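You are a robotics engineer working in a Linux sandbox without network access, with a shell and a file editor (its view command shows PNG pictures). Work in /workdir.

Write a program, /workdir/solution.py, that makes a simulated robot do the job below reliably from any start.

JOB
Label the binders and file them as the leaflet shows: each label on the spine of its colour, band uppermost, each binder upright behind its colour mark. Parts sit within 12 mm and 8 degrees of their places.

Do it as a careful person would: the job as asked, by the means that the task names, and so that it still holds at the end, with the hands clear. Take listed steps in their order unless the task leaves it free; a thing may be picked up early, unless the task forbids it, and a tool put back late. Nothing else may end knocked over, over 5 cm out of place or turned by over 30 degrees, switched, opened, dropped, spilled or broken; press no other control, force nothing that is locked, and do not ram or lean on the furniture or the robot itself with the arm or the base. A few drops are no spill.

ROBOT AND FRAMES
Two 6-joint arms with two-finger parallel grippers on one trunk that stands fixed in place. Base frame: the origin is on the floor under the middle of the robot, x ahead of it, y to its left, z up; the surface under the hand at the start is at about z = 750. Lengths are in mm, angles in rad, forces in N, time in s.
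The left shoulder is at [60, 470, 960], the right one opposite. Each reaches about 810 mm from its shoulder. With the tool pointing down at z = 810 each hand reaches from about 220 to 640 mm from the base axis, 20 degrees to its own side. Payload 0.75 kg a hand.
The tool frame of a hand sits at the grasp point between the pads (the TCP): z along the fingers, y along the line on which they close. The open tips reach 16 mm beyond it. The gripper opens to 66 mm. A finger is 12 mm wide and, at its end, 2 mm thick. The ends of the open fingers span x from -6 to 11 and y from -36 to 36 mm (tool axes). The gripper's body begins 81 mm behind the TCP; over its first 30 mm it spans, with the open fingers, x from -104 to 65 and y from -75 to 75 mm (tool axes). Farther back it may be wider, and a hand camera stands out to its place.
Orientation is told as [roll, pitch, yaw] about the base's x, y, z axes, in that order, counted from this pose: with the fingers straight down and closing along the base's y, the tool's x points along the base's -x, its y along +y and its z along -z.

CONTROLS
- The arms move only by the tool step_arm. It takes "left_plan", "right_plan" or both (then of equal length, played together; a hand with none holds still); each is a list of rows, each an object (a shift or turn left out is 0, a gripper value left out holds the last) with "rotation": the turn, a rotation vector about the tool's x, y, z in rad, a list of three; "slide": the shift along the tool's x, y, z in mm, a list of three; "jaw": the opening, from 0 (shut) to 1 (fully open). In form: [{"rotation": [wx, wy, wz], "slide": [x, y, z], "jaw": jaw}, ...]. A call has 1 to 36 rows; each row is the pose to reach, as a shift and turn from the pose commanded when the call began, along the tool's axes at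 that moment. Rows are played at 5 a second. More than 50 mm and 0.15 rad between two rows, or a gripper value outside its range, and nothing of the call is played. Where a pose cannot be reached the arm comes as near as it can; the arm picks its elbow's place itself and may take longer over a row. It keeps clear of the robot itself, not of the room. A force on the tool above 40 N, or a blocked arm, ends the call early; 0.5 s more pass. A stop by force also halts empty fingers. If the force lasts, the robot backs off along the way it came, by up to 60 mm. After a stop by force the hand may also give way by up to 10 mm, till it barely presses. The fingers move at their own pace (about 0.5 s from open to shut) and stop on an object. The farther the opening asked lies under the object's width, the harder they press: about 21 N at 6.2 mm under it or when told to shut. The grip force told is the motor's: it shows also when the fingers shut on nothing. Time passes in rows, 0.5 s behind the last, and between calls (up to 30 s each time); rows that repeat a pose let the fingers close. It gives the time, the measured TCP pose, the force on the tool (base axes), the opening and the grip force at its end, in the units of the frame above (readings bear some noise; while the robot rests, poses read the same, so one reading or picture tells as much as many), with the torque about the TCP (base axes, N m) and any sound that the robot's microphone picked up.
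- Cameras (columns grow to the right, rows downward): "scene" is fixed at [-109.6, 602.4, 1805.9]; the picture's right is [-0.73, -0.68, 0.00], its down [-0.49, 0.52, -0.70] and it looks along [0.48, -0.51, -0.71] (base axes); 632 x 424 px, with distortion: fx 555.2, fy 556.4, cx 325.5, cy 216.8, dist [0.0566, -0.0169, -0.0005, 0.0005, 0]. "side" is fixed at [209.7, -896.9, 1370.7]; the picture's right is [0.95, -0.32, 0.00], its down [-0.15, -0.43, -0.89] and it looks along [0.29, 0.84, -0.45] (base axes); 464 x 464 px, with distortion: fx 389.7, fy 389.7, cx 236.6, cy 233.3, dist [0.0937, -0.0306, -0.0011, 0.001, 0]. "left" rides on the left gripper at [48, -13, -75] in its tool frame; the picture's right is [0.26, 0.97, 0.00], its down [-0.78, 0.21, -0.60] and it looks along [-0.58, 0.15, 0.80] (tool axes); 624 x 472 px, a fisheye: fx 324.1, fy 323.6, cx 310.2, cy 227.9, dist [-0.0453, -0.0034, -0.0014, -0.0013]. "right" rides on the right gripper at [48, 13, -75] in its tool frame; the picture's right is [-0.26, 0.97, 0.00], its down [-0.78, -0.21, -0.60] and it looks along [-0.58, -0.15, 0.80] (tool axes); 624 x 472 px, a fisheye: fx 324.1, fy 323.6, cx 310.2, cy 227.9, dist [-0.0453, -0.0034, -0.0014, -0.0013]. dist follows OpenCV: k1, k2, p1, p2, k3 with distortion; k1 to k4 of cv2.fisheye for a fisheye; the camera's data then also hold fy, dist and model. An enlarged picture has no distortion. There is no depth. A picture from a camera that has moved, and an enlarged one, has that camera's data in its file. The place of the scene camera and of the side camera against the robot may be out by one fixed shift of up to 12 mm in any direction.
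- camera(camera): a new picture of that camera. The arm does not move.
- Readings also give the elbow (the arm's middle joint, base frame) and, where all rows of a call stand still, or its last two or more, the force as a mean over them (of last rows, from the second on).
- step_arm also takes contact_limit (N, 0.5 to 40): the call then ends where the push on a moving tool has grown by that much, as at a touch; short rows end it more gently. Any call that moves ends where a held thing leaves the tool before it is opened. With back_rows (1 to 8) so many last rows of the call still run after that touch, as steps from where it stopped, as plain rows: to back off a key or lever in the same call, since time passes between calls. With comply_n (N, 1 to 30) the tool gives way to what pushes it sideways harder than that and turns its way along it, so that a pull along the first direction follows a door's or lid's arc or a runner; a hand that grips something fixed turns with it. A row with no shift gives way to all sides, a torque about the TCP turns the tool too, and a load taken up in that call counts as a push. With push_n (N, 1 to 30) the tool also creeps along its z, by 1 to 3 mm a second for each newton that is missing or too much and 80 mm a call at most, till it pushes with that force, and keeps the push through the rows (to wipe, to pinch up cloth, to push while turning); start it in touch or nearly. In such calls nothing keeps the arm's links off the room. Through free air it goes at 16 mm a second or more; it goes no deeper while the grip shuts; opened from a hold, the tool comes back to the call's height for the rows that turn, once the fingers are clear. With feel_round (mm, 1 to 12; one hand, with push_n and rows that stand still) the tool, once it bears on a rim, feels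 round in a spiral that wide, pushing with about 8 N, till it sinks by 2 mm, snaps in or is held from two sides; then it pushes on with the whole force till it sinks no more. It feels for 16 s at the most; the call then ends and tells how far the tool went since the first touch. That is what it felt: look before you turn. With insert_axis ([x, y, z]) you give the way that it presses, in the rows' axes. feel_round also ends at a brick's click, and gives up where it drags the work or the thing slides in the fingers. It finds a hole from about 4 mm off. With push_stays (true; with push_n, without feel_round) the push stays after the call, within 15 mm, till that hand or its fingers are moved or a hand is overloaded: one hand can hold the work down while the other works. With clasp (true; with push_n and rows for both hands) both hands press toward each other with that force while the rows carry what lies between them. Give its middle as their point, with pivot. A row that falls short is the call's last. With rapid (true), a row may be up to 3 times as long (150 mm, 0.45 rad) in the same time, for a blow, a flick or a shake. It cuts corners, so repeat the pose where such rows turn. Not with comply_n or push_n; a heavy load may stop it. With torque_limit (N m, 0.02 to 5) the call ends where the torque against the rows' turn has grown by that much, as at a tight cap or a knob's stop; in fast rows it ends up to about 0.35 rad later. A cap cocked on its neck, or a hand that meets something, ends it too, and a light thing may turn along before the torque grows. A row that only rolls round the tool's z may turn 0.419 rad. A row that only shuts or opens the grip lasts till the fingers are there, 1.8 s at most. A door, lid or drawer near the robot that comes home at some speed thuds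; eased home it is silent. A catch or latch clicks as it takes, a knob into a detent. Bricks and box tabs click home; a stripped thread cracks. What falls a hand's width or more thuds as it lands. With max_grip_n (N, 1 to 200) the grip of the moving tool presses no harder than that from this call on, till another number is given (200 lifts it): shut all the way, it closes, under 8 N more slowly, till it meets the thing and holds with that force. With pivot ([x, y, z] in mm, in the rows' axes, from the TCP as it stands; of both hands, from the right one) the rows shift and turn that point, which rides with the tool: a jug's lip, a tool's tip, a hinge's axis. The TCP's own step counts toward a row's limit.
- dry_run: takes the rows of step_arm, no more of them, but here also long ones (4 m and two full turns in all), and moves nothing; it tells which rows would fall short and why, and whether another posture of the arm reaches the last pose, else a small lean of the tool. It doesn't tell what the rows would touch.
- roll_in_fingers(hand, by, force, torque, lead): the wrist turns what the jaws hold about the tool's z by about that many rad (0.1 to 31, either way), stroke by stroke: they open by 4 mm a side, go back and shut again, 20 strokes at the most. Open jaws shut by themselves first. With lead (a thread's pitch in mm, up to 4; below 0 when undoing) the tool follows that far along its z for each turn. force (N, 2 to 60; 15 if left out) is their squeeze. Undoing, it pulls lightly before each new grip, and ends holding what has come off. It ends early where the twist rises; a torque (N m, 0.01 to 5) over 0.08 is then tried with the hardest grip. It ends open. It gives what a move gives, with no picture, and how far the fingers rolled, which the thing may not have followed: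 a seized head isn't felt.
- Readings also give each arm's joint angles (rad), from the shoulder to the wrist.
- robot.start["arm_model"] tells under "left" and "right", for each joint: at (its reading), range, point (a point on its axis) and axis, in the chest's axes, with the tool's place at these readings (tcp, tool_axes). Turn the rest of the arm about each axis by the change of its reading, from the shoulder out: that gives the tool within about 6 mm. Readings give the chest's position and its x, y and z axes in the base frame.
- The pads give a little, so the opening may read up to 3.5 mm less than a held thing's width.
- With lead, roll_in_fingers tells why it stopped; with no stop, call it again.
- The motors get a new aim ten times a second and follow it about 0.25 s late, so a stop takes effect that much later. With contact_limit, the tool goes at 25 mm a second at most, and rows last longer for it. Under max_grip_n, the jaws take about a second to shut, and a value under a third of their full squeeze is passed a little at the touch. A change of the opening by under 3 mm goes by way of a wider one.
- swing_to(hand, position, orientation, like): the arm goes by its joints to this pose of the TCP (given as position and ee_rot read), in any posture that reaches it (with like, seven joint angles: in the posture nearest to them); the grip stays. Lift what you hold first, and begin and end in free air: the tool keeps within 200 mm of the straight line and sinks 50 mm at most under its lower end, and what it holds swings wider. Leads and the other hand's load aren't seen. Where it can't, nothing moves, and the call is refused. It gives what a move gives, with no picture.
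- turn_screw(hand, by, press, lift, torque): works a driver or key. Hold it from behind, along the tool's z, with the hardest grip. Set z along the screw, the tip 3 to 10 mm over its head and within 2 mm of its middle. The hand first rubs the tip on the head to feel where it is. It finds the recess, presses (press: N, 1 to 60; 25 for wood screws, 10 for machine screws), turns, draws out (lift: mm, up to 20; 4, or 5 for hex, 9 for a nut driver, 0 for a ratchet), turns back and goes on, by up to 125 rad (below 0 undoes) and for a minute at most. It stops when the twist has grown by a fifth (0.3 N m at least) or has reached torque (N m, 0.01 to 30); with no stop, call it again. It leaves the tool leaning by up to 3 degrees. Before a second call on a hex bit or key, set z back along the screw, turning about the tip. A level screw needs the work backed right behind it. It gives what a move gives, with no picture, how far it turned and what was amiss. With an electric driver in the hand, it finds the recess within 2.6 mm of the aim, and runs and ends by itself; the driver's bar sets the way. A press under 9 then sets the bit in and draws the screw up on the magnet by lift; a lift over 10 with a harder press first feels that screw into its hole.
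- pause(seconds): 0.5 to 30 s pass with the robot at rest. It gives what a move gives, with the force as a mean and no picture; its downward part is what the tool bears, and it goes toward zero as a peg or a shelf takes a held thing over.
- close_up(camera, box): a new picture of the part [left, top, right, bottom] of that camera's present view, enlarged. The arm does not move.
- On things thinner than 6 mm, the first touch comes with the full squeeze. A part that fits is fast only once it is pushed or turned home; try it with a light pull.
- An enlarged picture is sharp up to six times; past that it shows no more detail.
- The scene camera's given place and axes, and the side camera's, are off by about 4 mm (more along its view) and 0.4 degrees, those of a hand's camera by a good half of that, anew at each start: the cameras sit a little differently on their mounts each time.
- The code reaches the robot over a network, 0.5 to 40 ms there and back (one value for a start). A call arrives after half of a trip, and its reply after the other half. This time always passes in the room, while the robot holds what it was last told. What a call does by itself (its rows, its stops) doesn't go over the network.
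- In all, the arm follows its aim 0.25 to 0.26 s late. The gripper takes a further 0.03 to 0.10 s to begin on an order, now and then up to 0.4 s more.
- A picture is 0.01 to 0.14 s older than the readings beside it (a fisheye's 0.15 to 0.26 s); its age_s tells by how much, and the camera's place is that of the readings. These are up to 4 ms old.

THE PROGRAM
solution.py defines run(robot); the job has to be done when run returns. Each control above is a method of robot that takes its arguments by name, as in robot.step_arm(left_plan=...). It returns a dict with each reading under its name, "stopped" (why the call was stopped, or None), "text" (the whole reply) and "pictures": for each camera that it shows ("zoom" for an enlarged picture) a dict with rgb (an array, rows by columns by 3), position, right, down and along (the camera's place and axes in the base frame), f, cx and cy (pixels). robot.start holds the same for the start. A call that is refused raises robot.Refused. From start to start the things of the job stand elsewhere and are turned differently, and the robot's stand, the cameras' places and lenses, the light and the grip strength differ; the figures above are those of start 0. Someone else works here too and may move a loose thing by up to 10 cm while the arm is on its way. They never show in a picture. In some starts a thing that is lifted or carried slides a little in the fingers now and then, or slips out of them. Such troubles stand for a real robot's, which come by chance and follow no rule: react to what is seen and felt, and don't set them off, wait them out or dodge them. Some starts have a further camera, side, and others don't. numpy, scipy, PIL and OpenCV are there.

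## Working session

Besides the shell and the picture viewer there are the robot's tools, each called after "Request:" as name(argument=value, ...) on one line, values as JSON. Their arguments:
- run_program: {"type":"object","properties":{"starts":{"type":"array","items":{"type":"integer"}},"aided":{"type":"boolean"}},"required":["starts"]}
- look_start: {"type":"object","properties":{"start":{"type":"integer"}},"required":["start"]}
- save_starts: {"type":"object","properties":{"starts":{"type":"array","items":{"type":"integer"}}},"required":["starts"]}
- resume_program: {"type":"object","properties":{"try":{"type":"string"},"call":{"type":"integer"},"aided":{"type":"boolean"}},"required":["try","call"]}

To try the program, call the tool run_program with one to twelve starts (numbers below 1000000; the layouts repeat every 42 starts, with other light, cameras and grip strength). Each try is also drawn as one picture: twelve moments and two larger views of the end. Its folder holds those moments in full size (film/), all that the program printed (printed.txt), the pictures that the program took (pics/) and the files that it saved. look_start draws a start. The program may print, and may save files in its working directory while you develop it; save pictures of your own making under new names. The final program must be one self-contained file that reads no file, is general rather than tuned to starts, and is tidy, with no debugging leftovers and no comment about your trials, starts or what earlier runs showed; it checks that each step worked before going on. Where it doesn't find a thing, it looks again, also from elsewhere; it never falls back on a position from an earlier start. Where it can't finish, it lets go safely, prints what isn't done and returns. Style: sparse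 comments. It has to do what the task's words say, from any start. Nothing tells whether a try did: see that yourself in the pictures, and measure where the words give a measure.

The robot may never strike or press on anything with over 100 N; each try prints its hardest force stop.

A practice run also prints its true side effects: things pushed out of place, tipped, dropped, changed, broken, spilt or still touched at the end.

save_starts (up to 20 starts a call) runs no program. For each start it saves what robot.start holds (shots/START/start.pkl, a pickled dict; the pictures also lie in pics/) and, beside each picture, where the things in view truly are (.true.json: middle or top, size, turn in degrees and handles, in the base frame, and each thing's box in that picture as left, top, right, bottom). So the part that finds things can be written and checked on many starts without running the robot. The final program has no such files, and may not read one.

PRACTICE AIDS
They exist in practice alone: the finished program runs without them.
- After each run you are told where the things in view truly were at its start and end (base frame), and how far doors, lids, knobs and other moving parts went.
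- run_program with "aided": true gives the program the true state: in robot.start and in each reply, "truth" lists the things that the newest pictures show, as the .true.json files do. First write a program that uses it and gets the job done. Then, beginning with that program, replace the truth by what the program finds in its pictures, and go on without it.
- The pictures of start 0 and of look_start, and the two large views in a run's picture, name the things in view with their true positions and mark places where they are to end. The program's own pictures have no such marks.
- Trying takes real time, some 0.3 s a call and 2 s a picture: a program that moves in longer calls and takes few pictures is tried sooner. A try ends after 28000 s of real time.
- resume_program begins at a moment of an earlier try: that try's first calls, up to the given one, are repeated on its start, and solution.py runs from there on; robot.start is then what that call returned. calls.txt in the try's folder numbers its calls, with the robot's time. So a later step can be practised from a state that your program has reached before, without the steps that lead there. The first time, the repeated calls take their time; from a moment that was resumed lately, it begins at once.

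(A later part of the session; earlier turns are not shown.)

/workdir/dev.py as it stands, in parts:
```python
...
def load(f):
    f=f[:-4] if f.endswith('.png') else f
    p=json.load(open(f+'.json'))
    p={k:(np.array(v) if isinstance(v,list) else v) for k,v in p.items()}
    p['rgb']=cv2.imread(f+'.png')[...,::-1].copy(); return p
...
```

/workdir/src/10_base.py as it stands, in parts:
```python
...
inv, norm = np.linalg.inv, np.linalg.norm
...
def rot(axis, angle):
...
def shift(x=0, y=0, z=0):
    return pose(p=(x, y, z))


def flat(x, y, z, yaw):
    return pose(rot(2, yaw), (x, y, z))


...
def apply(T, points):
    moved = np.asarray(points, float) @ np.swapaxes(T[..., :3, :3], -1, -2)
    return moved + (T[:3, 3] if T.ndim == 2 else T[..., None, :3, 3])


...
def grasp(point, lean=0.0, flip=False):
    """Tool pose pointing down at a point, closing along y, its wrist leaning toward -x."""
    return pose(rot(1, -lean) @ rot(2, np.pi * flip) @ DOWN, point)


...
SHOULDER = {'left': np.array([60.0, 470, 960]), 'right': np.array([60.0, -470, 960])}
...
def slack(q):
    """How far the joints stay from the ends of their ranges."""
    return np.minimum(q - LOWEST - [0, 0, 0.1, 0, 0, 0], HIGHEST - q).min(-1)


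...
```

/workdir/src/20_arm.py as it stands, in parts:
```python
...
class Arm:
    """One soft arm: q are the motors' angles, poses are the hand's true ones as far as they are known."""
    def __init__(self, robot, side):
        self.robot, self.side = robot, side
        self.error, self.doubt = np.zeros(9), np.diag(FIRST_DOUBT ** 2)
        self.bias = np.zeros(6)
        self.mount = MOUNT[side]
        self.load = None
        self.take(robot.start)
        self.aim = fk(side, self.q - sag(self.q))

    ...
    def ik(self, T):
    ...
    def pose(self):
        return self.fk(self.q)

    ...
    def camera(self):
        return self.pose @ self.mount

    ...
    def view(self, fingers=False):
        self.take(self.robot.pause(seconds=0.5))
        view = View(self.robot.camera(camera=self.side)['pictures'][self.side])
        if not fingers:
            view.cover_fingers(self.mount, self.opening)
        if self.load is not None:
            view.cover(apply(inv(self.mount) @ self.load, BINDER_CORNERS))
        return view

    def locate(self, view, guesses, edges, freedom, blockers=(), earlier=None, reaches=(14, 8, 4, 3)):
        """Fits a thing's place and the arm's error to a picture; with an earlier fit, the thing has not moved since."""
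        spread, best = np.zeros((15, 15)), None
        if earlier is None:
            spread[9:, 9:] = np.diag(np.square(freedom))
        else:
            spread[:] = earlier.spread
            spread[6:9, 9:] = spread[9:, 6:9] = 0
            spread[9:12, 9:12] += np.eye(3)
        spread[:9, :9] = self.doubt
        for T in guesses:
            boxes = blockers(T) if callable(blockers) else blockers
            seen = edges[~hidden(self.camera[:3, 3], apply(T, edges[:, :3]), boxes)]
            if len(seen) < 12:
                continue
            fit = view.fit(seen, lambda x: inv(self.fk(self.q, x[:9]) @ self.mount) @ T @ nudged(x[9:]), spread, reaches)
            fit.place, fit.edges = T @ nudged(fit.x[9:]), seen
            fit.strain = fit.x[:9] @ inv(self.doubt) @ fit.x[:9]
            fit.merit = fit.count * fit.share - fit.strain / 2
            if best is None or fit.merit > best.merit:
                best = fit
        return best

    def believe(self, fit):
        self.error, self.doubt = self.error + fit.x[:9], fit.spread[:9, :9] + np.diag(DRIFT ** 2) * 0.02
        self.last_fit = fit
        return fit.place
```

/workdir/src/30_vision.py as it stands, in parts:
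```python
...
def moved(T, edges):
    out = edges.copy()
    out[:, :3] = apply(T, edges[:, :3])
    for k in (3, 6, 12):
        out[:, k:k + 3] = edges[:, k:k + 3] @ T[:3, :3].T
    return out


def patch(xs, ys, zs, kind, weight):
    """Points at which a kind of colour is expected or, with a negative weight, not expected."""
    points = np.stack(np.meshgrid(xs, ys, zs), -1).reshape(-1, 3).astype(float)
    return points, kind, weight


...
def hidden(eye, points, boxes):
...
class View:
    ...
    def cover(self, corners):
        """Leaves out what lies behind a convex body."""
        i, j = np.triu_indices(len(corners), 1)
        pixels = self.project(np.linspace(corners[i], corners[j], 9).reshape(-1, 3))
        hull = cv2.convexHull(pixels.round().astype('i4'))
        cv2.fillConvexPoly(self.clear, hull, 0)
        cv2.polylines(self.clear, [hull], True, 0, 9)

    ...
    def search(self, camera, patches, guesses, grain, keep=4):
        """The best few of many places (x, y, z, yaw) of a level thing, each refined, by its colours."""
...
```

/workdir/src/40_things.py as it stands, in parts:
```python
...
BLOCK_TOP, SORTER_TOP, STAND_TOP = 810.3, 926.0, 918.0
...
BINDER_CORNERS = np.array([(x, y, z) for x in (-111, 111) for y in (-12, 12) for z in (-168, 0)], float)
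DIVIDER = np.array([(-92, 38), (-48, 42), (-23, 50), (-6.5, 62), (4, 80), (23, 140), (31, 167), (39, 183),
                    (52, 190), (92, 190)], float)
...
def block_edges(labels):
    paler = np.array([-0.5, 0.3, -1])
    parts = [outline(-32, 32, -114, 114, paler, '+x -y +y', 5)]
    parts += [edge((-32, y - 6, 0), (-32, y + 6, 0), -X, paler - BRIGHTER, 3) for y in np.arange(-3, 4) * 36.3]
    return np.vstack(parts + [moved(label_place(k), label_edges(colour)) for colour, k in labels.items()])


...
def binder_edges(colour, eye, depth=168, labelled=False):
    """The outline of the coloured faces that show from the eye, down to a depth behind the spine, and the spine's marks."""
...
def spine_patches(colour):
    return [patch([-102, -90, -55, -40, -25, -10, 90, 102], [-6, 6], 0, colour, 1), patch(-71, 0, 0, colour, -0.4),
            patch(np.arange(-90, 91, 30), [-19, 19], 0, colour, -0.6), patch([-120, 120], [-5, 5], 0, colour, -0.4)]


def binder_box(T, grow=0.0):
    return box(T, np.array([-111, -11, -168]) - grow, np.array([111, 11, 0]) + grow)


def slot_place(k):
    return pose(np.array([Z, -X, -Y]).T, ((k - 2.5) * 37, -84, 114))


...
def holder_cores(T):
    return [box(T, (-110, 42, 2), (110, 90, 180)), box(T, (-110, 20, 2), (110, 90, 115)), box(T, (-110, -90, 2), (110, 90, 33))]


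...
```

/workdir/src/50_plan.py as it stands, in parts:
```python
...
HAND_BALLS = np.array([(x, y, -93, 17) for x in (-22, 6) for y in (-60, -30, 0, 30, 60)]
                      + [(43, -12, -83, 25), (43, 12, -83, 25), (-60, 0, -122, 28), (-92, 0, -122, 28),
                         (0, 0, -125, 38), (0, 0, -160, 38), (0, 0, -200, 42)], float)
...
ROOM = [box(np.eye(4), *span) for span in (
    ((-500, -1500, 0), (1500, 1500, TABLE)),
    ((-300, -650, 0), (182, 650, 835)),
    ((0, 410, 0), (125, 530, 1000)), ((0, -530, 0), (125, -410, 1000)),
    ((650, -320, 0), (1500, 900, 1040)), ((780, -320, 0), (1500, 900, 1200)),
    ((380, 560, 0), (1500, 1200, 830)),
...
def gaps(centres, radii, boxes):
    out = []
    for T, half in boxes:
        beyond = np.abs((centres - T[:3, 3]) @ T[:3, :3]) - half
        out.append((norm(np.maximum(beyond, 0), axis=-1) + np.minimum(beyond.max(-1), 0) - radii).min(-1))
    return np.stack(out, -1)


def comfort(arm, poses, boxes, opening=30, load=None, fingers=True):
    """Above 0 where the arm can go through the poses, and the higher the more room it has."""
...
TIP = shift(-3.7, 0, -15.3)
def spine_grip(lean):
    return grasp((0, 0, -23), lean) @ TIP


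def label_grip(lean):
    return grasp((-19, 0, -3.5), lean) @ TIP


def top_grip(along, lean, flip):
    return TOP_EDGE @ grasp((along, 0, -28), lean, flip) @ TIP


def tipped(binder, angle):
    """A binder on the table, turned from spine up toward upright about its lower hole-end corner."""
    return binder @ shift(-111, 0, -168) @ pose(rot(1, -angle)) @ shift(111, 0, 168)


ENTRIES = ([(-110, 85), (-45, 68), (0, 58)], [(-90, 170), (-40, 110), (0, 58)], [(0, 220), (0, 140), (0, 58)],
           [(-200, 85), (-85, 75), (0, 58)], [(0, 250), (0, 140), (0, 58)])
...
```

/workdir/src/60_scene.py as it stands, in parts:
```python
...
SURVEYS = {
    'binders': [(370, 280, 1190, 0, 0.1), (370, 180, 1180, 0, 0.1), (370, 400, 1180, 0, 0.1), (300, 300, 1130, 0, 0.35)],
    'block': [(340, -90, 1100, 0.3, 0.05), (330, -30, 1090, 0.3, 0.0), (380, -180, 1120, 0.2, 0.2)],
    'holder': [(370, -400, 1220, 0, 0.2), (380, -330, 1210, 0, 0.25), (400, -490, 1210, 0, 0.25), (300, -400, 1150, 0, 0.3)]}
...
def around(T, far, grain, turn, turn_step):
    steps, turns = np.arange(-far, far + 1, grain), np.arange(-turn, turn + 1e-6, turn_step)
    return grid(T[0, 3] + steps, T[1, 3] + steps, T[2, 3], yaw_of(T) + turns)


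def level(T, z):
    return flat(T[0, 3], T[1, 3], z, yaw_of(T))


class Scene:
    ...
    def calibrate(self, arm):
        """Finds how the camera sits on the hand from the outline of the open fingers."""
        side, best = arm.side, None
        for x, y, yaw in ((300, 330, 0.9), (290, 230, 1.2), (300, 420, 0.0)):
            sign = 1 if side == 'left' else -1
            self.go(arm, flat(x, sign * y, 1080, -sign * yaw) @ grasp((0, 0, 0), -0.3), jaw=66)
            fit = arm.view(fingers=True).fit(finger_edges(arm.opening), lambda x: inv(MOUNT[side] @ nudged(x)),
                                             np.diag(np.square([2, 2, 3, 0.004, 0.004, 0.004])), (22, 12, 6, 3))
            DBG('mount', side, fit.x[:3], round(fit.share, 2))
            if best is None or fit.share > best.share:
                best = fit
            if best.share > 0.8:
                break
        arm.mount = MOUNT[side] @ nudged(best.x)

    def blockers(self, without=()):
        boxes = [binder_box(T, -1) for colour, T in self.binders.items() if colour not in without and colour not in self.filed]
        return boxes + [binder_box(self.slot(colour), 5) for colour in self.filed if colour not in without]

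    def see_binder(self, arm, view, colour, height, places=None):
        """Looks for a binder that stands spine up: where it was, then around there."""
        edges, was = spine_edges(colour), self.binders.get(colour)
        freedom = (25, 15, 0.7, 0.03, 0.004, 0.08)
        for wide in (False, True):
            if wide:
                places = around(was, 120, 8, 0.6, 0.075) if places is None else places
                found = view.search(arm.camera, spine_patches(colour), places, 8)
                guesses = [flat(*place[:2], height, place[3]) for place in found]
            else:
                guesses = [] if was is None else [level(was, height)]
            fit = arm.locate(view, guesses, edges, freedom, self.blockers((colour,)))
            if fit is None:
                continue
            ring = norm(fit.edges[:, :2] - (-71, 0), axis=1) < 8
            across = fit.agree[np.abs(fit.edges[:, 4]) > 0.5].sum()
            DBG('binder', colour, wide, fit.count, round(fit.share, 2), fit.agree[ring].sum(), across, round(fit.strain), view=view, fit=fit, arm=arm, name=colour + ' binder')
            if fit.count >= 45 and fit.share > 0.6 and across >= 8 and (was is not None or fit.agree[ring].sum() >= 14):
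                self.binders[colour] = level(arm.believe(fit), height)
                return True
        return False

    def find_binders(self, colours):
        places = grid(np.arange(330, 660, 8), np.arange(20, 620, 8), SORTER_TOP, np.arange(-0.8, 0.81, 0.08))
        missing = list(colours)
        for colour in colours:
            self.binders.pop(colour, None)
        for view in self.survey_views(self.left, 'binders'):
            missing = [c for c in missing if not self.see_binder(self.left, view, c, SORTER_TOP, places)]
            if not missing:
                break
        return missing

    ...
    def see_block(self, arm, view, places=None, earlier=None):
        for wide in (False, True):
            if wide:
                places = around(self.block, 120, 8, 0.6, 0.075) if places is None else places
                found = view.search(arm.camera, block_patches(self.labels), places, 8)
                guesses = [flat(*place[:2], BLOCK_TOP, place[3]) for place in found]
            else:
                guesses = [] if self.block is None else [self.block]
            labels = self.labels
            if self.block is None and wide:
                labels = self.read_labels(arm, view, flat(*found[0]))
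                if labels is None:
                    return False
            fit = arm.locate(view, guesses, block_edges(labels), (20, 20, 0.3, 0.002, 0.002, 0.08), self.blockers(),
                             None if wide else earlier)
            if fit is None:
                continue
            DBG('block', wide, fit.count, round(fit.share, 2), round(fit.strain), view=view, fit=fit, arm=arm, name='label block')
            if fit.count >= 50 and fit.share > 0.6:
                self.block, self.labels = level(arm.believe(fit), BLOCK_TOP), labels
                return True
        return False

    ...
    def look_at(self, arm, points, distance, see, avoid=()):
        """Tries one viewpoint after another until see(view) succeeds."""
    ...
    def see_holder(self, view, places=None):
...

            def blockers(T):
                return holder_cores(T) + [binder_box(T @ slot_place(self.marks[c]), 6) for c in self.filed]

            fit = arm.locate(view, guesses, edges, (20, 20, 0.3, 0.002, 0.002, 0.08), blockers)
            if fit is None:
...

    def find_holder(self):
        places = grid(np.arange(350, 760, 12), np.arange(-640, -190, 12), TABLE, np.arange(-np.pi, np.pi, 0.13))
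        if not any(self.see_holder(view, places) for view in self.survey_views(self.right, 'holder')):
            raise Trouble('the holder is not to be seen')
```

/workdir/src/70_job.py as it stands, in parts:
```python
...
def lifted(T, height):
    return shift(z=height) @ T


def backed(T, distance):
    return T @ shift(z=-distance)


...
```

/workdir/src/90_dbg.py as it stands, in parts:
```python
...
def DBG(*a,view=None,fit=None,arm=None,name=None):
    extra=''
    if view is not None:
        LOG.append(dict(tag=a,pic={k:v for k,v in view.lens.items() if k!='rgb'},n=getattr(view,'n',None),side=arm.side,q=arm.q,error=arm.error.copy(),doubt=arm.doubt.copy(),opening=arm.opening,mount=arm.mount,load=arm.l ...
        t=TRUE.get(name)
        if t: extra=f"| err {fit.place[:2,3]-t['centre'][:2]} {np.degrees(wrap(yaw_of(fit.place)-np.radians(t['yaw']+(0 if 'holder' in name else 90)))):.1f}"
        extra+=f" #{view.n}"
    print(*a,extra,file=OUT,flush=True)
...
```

```bash
cd /workdir; python3 - <<'E'
s=open('src/20_arm.py').read()
s=s.replace("        self.load = None\n","        self.load = self.label = None\n")
s=s.replace("""            view.cover(apply(inv(self.mount) @ self.load, BINDER_CORNERS))
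""","""            view.cover(apply(inv(self.mount) @ self.load, BINDER_CORNERS))
        if self.label is not None:
            view.cover(apply(inv(self.mount) @ self.label, LABEL_CORNERS))
""")
s=s.replace("""            boxes = blockers(T) if callable(blockers) else blockers
            seen = edges[~hidden(self.camera[:3, 3], apply(T, edges[:, :3]), boxes)]
""","""            eye = self.camera[:3, 3]
            seen, boxes = model(T, apply(inv(T), eye))
            seen = seen[~hidden(eye, apply(T, seen[:, :3]), boxes)]
""")
s=s.replace("def locate(self, view, guesses, edges, freedom, blockers=(), earlier=None,","def locate(self, view, guesses, model, freedom, earlier=None,")
open('src/20_arm.py','w').write(s)

s=open('src/40_things.py').read()
s=s.replace("DIVIDER = ","LABEL_CORNERS = np.array([(x, y, 0) for x in (-33, 33) for y in (-9, 9)], float)\nUPRIGHT = pose(rot(1, -np.pi / 2), (-84, 0, -111))\nDIVIDER = ")
open('src/40_things.py','w').write(s)

s=open('src/60_scene.py').read()
a=s.index('    def see_binder'); b=s.index('    def find_binders')
s=s[:a]+'''    def see_binder(self, arm, view, colour, places=None):
        """Looks for a binder that stands spine up: where it was, then around there."""
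        was = self.binders.get(colour)
        height = SORTER_TOP if was is None else was[2, 3]

        def model(T, eye):
            return binder_edges(colour, eye, 100 if height == SORTER_TOP else 168), self.blockers((colour,))

        for wide in (False, True):
            if wide:
                places = around(was, 120, 8, 0.6, 0.075) if places is None else places
                found = view.search(arm.camera, spine_patches(colour), places, 8)
                guesses = [flat(*place[:2], height, place[3]) for place in found]
            else:
                guesses = [] if was is None else [was]
            fit = arm.locate(view, guesses, model, (25, 15, 0.7, 0.03, 0.004, 0.08))
            if fit is None:
                continue
            ring = norm(fit.edges[:, :2] - (-71, 0), axis=1) < 8
            across = fit.agree[np.abs(fit.edges[:, 3]) < 0.5].sum()
            DBG('binder', colour, wide, fit.count, round(fit.share, 2), fit.agree[ring].sum(), across, round(fit.strain), view=view, fit=fit, arm=arm, name=colour + ' binder')
            if fit.count >= 35 and fit.share > 0.6 and across >= 8 and (was is not None or fit.agree[ring].sum() >= 14):
                self.binders[colour] = level(arm.believe(fit), height)
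                return True
        return False

    def see_upright(self, arm, view, colour):
        """Looks for a binder that stands upright on the table."""
        def model(T, eye):
            return moved(UPRIGHT, binder_edges(colour, apply(inv(UPRIGHT), eye), labelled=True)), self.blockers((colour,))

        was = self.binders[colour] @ inv(UPRIGHT)
        for wide in (False, True):
            guesses = [was]
            if wide:
                found = view.search(arm.camera, upright_patches(colour), around(was, 120, 8, 0.6, 0.075), 8)
                guesses = [flat(*place[:2], was[2, 3], place[3]) for place in found]
            fit = arm.locate(view, guesses, model, (25, 15, 0.7, 0.004, 0.004, 0.08))
            if fit is None:
                continue
            DBG('upright', colour, wide, fit.count, round(fit.share, 2), round(fit.strain), (fit.place @ UPRIGHT @ shift(0, 0, -84))[:3, 3], view=view, fit=fit, arm=arm)
            if fit.count >= 35 and fit.share > 0.5:
                self.binders[colour] = level(arm.believe(fit), was[2, 3]) @ UPRIGHT
                return True
        return False

'''+s[b:]
s=s.replace("view, c, SORTER_TOP, places)","view, c, places)")
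s=s.replace("""            fit = arm.locate(view, guesses, block_edges(labels), (20, 20, 0.3, 0.002, 0.002, 0.08), self.blockers(),
                             None if wide else earlier)""","""            fit = arm.locate(view, guesses, lambda T, eye: (block_edges(labels), self.blockers()),
                             (20, 20, 0.3, 0.002, 0.002, 0.08), None if wide else earlier)""")
s=s.replace("""            def blockers(T):
                return holder_cores(T) + [binder_box(T @ slot_place(self.marks[c]), 6) for c in self.filed]

            fit = arm.locate(view, guesses, edges, (20, 20, 0.3, 0.002, 0.002, 0.08), blockers)""","""            def model(T, eye):
                return edges, holder_cores(T) + [binder_box(T @ slot_place(self.marks[c]), 6) for c in self.filed]

            fit = arm.locate(view, guesses, model, (20, 20, 0.3, 0.002, 0.002, 0.08))""")
s=s.replace("if best.share > 0.8:","if best.share > 0.62:")
s=s.replace("[(340, -90, 1100, 0.3, 0.05), (330, -30, 1090, 0.3, 0.0), (380, -180, 1120, 0.2, 0.2)]","[(340, -120, 1100, 0.4, 0.12), (330, -50, 1080, 0.6, 0.15), (380, -180, 1120, 0.2, 0.2)]")
s=s.replace("""    def find_holder(self):
""","""    def look_at_holder(self, avoid=()):
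        points = apply(self.holder, [(x, y, z) for x in (-110, -40, 40, 110) for y, z in DIVIDER[[0, 3, 5, 7, 9]]])
        return self.look_at(self.right, points, 290, self.see_holder, avoid)

    def find_holder(self):
""")
open('src/60_scene.py','w').write(s)

s=open('src/40_things.py').read()
s=s.replace("def binder_box(","""def upright_patches(colour):
    along = np.arange(-70, 71, 20)
    return [patch(along, 0, [-40, -110, -180], colour, 1), patch(along, 0, [-250, 40], colour, -0.5),
            patch([-105, 105], 0, [-40, -110, -180], colour, -0.5)]


def binder_box(""")
open('src/40_things.py','w').write(s)

s=open('src/50_plan.py').read()
a=s.index('ENTRIES = ')
s=s[:a]+'''ENTRIES = ([(-85, 92), (-85, 70), (-60, 50), (0, 50)], [(-70, 135), (-60, 90), (-40, 55), (0, 50)],
           [(-14, 212), (-14, 130), (-14, 60), (0, 50)])


def entry_poses(holder, k, entry):
    return [holder @ shift(0, y, z) @ slot_place(k) for y, z in entry + [(0, 0)]]


def top_grips(alongs, leans):
    """Grips on a binder's top edge that keep the hand's body off it."""
    grips = [top_grip(along, lean, flip) for along in alongs for lean in np.radians(leans) for flip in (False, True)]
    return [G for G in grips if gaps(apply(G, HAND_BALLS[:, :3]), HAND_BALLS[:, 3], [binder_box(np.eye(4))]) > 6]


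def best_of(options):
    return max(options, key=lambda option: option[0])


'''
open('src/50_plan.py','w').write(s)
E
python3 - <<'E'
exec(open('/workdir/dev.py').read())
for x,y,z,yaw,lean in SURVEYS['block']+SURVEYS['holder']:
    print(slack(ik('right',flat(x, y, z, yaw) @ grasp((0, 0, 0), lean))).round(2),end=' ')
for x,y,z,yaw,lean in SURVEYS['binders']:
    print(slack(ik('left',flat(x, y, z, yaw) @ grasp((0, 0, 0), lean))).round(2),end=' ')
print(tipped(flat(0,0,918,0),np.pi/2).round(1), flat(0,0,972,0)@UPRIGHT)
E
cat > /tmp/b.py <<'E'
exec(open('/workdir/dev.py').read())
class R: 
    def __init__(s,n): s.start=pickle.load(open(f'/workdir/shots/{n}/start.pkl','rb'))
A={s:Arm(R(0),s) for s in SHOULDER}
import itertools
np.set_printoptions(precision=2)
for yaw in (-120,-105,-90,-75,-60):
  for x in (245,280):
    print('yaw',yaw,'x',x)
    for y in range(-160,61,40):
        T=flat(x,y,918,np.radians(yaw))
        l=[comfort(A['left'],[T@spine_grip(a),lifted(T,70)@spine_grip(a)],ROOM) for a in (.15,.3,.45,.6)]
        lab=[[comfort(A[s],[lifted(T,h)@shift(39)@label_grip(a) for h in (0,50)],ROOM) for a in (.14,.4,.64)] for s in A]
        pr=[max(comfort(A[s],[lifted(T,h)@shift(39)@grasp((0,0,0),0,f)@TIP for h in (-10,50)],ROOM) for f in (0,1)) for s in A]
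        tip=[[comfort(A['right'],[backed(T@top_grip(-45,a,f),60)]+[tipped(T,t)@top_grip(-45,a,f) for t in (0,.4,.8)],ROOM) for a in (.3,.6,.9)] for f in (0,1)]
        print('  ',y,np.array(l),*np.array(lab),np.array(pr),*np.array(tip))
E
python3 /tmp/b.py
```

```text
0.52 0.53 0.56 0.3 0.37 0.4 0.61 0.25 0.16 0.34 0.69 [[   0.    0.   -1. -279.]
 [   0.    1.    0.    0.]
 [   1.    0.    0.  861.]
 [   0.    0.    0.    1.]] [[  0.   0.  -1. -84.]
 [  0.   1.   0.   0.]
 [  1.   0.   0. 861.]
 [  0.   0.   0.   1.]]
yaw -120 x 245
   -160 [-1.65 -1.2  -0.77 -0.37] [-1.95 -1.15 -0.48] [-0.21 -0.22 -0.22] [-2.59  1.  ] [-0.62 -0.45 -0.45] [-0.55 -0.42 -0.39]
   -120 [-0.92 -0.51  0.74  1.  ] [-1.19 -0.45  1.  ] [-0.15 -0.16 -0.16] [-1.79  1.  ] [-0.62 -0.18 -0.51] [-0.57 -0.26 -0.45]
   -80 [0.28 1.   1.   1.  ] [-0.49  1.    1.  ] [-0.03 -0.05 -0.05] [-1.04  1.  ] [-0.45 -0.03 -0.4 ] [-0.43 -0.01 -0.36]
   -40 [1. 1. 1. 1.] [1. 1. 1.] [ 0.07  0.05 -0.5 ] [-0.34  1.  ] [-0.31 -0.01 -0.31] [-0.28 -0.01 -0.43]
   0 [1. 1. 1. 1.] [1. 1. 1.] [ 0.16  0.06 -1.12] [1. 1.] [-0.17  0.15 -0.97] [-0.14  0.43 -1.1 ]
   40 [1. 1. 1. 1.] [1. 1. 1.] [ 0.25 -0.87 -1.59] [1. 1.] [-0.02 -0.47 -1.68] [ 0.01 -0.61 -1.82]
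yaw -120 x 280
   -160 [-1.88 -1.45 -1.04 -0.66] [-2.17 -1.4  -0.76] [ 0.   -0.03 -0.04] [-2.79  1.  ] [-0.34 -0.01 -0.27] [-0.32 -0.01 -0.24]
   -120 [-1.15 -0.76 -0.38  0.96] [-1.42 -0.71  0.74] [-0.15 -0.16 -0.16] [-1.99  1.  ] [-0.63 -0.15 -0.53] [-0.58 -0.16 -0.47]
   -80 [-0.48  0.73  1.    1.  ] [-0.71  0.87  1.  ] [-0.22 -0.23 -0.22] [-1.24  1.  ] [-0.7  -0.22 -0.57] [-0.63 -0.17 -0.5 ]
   -40 [1. 1. 1. 1.] [0.87 1.   1.  ] [-0.11 -0.12 -0.96] [-0.54  1.  ] [-0.55 -0.11 -0.58] [-0.49 -0.01 -0.71]
   0 [1. 1. 1. 1.] [1. 1. 1.] [-0.01 -0.45 -1.25] [1. 1.] [-0.38 -0.02 -1.24] [-0.32 -0.01 -1.37]
   40 [1. 1. 1. 1.] [1. 1. 1.] [ 0.08 -1.13 -1.87] [1. 1.] [-0.19 -0.71 -1.95] [-0.14 -0.85 -2.09]
yaw -105 x 245
   -160 [-1.55 -1.   -0.47  1.  ] [-1.92 -0.95  0.69] [0.49 0.37 0.33] [-2.71  1.  ] [-1.11  0.33  0.38] [-0.19  0.45  0.61]
   -120 [-0.83 -0.31  1.    1.  ] [-1.17  0.17  1.  ] [0.35 0.28 0.26] [-1.9  1. ] [-1.11  0.33  0.24] [-0.1   0.52  0.25]
   -80 [0.62 1.   1.   1.  ] [-0.47  1.    1.  ] [0.24 0.19 0.13] [-1.15  1.  ] [-0.02  0.25 -0.01] [-0.03  0.82  0.  ]
   -40 [1. 1. 1. 1.] [1. 1. 1.] [ 0.15  0.12 -0.48] [-0.45  1.  ] [-0.2   0.15 -0.3 ] [-0.18  0.49 -0.42]
   0 [1. 1. 1. 1.] [1. 1. 1.] [ 0.06  0.04 -1.13] [1. 1.] [-0.3  -0.01 -0.98] [-0.26 -0.01 -1.11]
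   40 [1. 1. 1. 1.] [1. 1. 1.] [-0.01 -0.89 -1.61] [1. 1.] [-0.32 -0.48 -1.7 ] [-0.26 -0.62 -1.84]
yaw -105 x 280
   -160 [-1.78 -1.24 -0.72  0.32] [-2.15 -1.18 -0.38] [0.7  0.57 0.52] [-2.92  1.  ] [-0.19  0.74  0.57] [0.07 0.87 0.82]
   -120 [-1.06 -0.55  0.86  1.  ] [-1.4 -0.5  1. ] [0.56 0.46 0.37] [-2.11  1.  ] [-0.19  0.58  0.46] [0.1  0.95 0.49]
   -80 [-0.38  1.    1.    1.  ] [-0.69  1.    1.  ] [ 0.44  0.38 -0.02] [-1.36  1.  ] [-0.19  0.44  0.24] [0.14 1.   0.25]
   -40 [1. 1. 1. 1.] [0.92 1.   1.  ] [ 0.33  0.31 -0.91] [-0.66  1.  ] [-0.19  0.33 -0.55] [ 0.09  0.78 -0.67]
   0 [1. 1. 1. 1.] [1. 1. 1.] [ 0.24 -0.44 -1.22] [1. 1.] [-0.05  0.22 -1.22] [-0.02  0.47 -1.35]
   40 [1. 1. 1. 1.] [1. 1. 1.] [ 0.17 -1.12 -1.86] [1. 1.] [-0.1  -0.71 -1.94] [-0.05 -0.85 -2.08]
yaw -90 x 245
   -160 [-1.49 -0.87  0.05  1.  ] [-1.91 -0.82  1.  ] [1.   0.96 0.86] [-2.78  1.  ] [1.   1.   0.97] [0.37 1.   1.  ]
   -120 [-0.77  0.51  1.    1.  ] [-1.16  0.68  1.  ] [1.   0.88 0.63] [-1.98  1.  ] [1.   1.   0.88] [0.42 1.   1.  ]
   -80 [0.79 1.   1.   1.  ] [-0.46  1.    1.  ] [0.95 0.83 0.31] [-1.22  1.  ] [1.   0.98 0.81] [0.48 1.   0.96]
   -40 [1. 1. 1. 1.] [1. 1. 1.] [ 0.87  0.77 -0.22] [-0.52  1.  ] [0.86 0.86 0.42] [ 0.55  1.   -0.32]
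   0 [1.   1.   1.   0.97] [1. 1. 1.] [ 0.79  0.21 -0.96] [1. 1.] [ 0.71  0.76 -0.88] [ 0.62  1.   -1.01]
   40 [1.   1.   1.   0.91] [1.   1.   0.97] [ 0.74 -0.83 -1.51] [1. 1.] [ 0.62 -0.45 -1.61] [ 0.64 -0.58 -1.74]
yaw -90 x 280
   -160 [-1.71 -1.09 -0.5   1.  ] [-2.13 -1.04  0.71] [1.   1.   0.84] [-3.  1.] [1. 1. 1.] [0.61 1.   1.  ]
   -120 [-0.99 -0.41  1.    1.  ] [-1.38 -0.35  1.  ] [1.   1.   0.58] [-2.2  1. ] [1. 1. 1.] [0.64 1.   1.  ]
   -80 [-0.31  1.    1.    1.  ] [-0.68  1.    1.  ] [1.   1.   0.21] [-1.44  1.  ] [1. 1. 1.] [0.7 1.  1. ]
   -40 [1. 1. 1. 1.] [0.96 1.   1.  ] [ 1.    0.65 -0.69] [-0.74  1.  ] [ 1.    1.   -0.43] [ 0.76  1.   -0.54]
   0 [1. 1. 1. 1.] [1. 1. 1.] [ 0.98 -0.36 -1.  ] [0.81 1.  ] [ 0.95  0.92 -1.1 ] [ 0.84  0.63 -1.23]
   40 [1. 1. 1. 1.] [1. 1. 1.] [ 0.34 -1.05 -1.73] [1. 1.] [ 0.85 -0.67 -1.83] [ 0.87 -0.8  -1.96]
yaw -75 x 245
   -160 [-1.47 -0.82  0.44  1.  ] [-1.91 -0.77  1.  ] [1. 1. 1.] [-2.81  1.  ] [1. 1. 1.] [0.84 1.   1.  ]
   -120 [-0.74  0.67  1.    1.  ] [-1.15  0.83  1.  ] [1.   1.   0.89] [-2.01  1.  ] [1. 1. 1.] [0.91 1.   1.  ]
   -80 [0.86 1.   1.   0.98] [-0.45  1.    1.  ] [1.  1.  0.6] [-1.26  1.  ] [1. 1. 1.] [1. 1. 1.]
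   -40 [1.   1.   1.   0.74] [1.   1.   0.83] [1.   0.96 0.18] [-0.55  1.  ] [1.   1.   0.95] [1.   1.   0.69]
   0 [1.   1.   1.   0.57] [1.   1.   0.64] [ 1.    0.48 -0.64] [0.96 1.  ] [ 1.   1.  -0.7] [ 1.    1.   -0.81]
   40 [1.   1.   1.   0.44] [1.   1.   0.51] [ 1.   -0.71 -1.3 ] [1. 1.] [ 1.   -0.39 -1.42] [ 1.   -0.51 -1.54]
yaw -75 x 280
   -160 [-1.68 -1.03 -0.4   1.  ] [-2.12 -0.97  1.  ] [1. 1. 1.] [-3.04  1.  ] [1. 1. 1.] [1. 1. 1.]
   -120 [-0.95 -0.34  1.    1.  ] [-1.37 -0.01  1.  ] [1.   1.   0.88] [-2.24  1.  ] [1. 1. 1.] [1. 1. 1.]
   -80 [0.04 1.   1.   1.  ] [-0.67  1.    1.  ] [1.   1.   0.57] [-1.49  1.  ] [1. 1. 1.] [1. 1. 1.]
   -40 [1.   1.   1.   0.87] [0.98 1.   0.95] [1.   0.89 0.07] [-0.78  1.  ] [1.   1.   0.36] [ 1.    1.   -0.32]
   0 [1.  1.  1.  0.7] [1.   1.   0.77] [ 1.    0.24 -0.75] [0.22 1.  ] [ 1.    1.   -0.89] [ 1.    0.85 -1.  ]
   40 [1.   1.   1.   0.59] [1.   1.   0.66] [ 0.4  -0.91 -1.49] [1. 1.] [ 1.   -0.61 -1.62] [ 1.   -0.72 -1.73]
yaw -60 x 245
   -160 [-1.48 -0.86  0.2   1.  ] [-1.91 -0.8   1.  ] [1. 1. 1.] [-2.79  1.  ] [1. 1. 1.] [1. 1. 1.]
   -120 [-0.75  0.59  1.    1.  ] [-1.16  0.75  1.  ] [1. 1. 1.] [-1.99  1.  ] [1. 1. 1.] [1. 1. 1.]
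   -80 [0.84 1.   1.   1.  ] [-0.45  1.    1.  ] [1.   1.   0.98] [-1.24  1.  ] [1. 1. 1.] [1. 1. 1.]
   -40 [1.   1.   1.   0.82] [1.  1.  0.9] [1.   1.   0.64] [-0.55  1.  ] [1. 1. 1.] [1. 1. 1.]
   0 [1.  1.  1.  0.6] [1.   1.   0.67] [ 1.    0.82 -0.04] [0.97 1.  ] [ 1.    1.   -0.44] [ 1.    1.   -0.52]
   40 [1.   1.   1.   0.41] [1.   1.   0.48] [ 1.   -0.53 -0.98] [1. 1.] [ 1.   -0.31 -1.15] [ 1.   -0.41 -1.24]
yaw -60 x 280
   -160 [-1.69 -1.04 -0.43  1.  ] [-2.13 -0.99  0.93] [1. 1. 1.] [-3.03  1.  ] [1. 1. 1.] [1. 1. 1.]
   -120 [-0.96 -0.35  1.    1.  ] [-1.37 -0.16  1.  ] [1. 1. 1.] [-2.23  1.  ] [1. 1. 1.] [1. 1. 1.]
   -80 [0.02 1.   1.   1.  ] [-0.67  1.    1.  ] [1.   1.   0.99] [-1.48  1.  ] [1. 1. 1.] [1. 1. 1.]
   -40 [1.   1.   1.   0.84] [0.98 1.   0.93] [1.   1.   0.62] [-0.79  1.  ] [1. 1. 1.] [1.   1.   0.97]
   0 [1.   1.   1.   0.62] [1.   1.   0.69] [ 1.    0.71 -0.42] [0.13 1.  ] [ 1.    1.   -0.61] [ 1.    1.   -0.69]
   40 [1.   1.   1.   0.43] [1.  1.  0.5] [ 0.48 -0.71 -1.15] [1. 1.] [ 1.   -0.52 -1.32] [ 1.   -0.61 -1.41]
```

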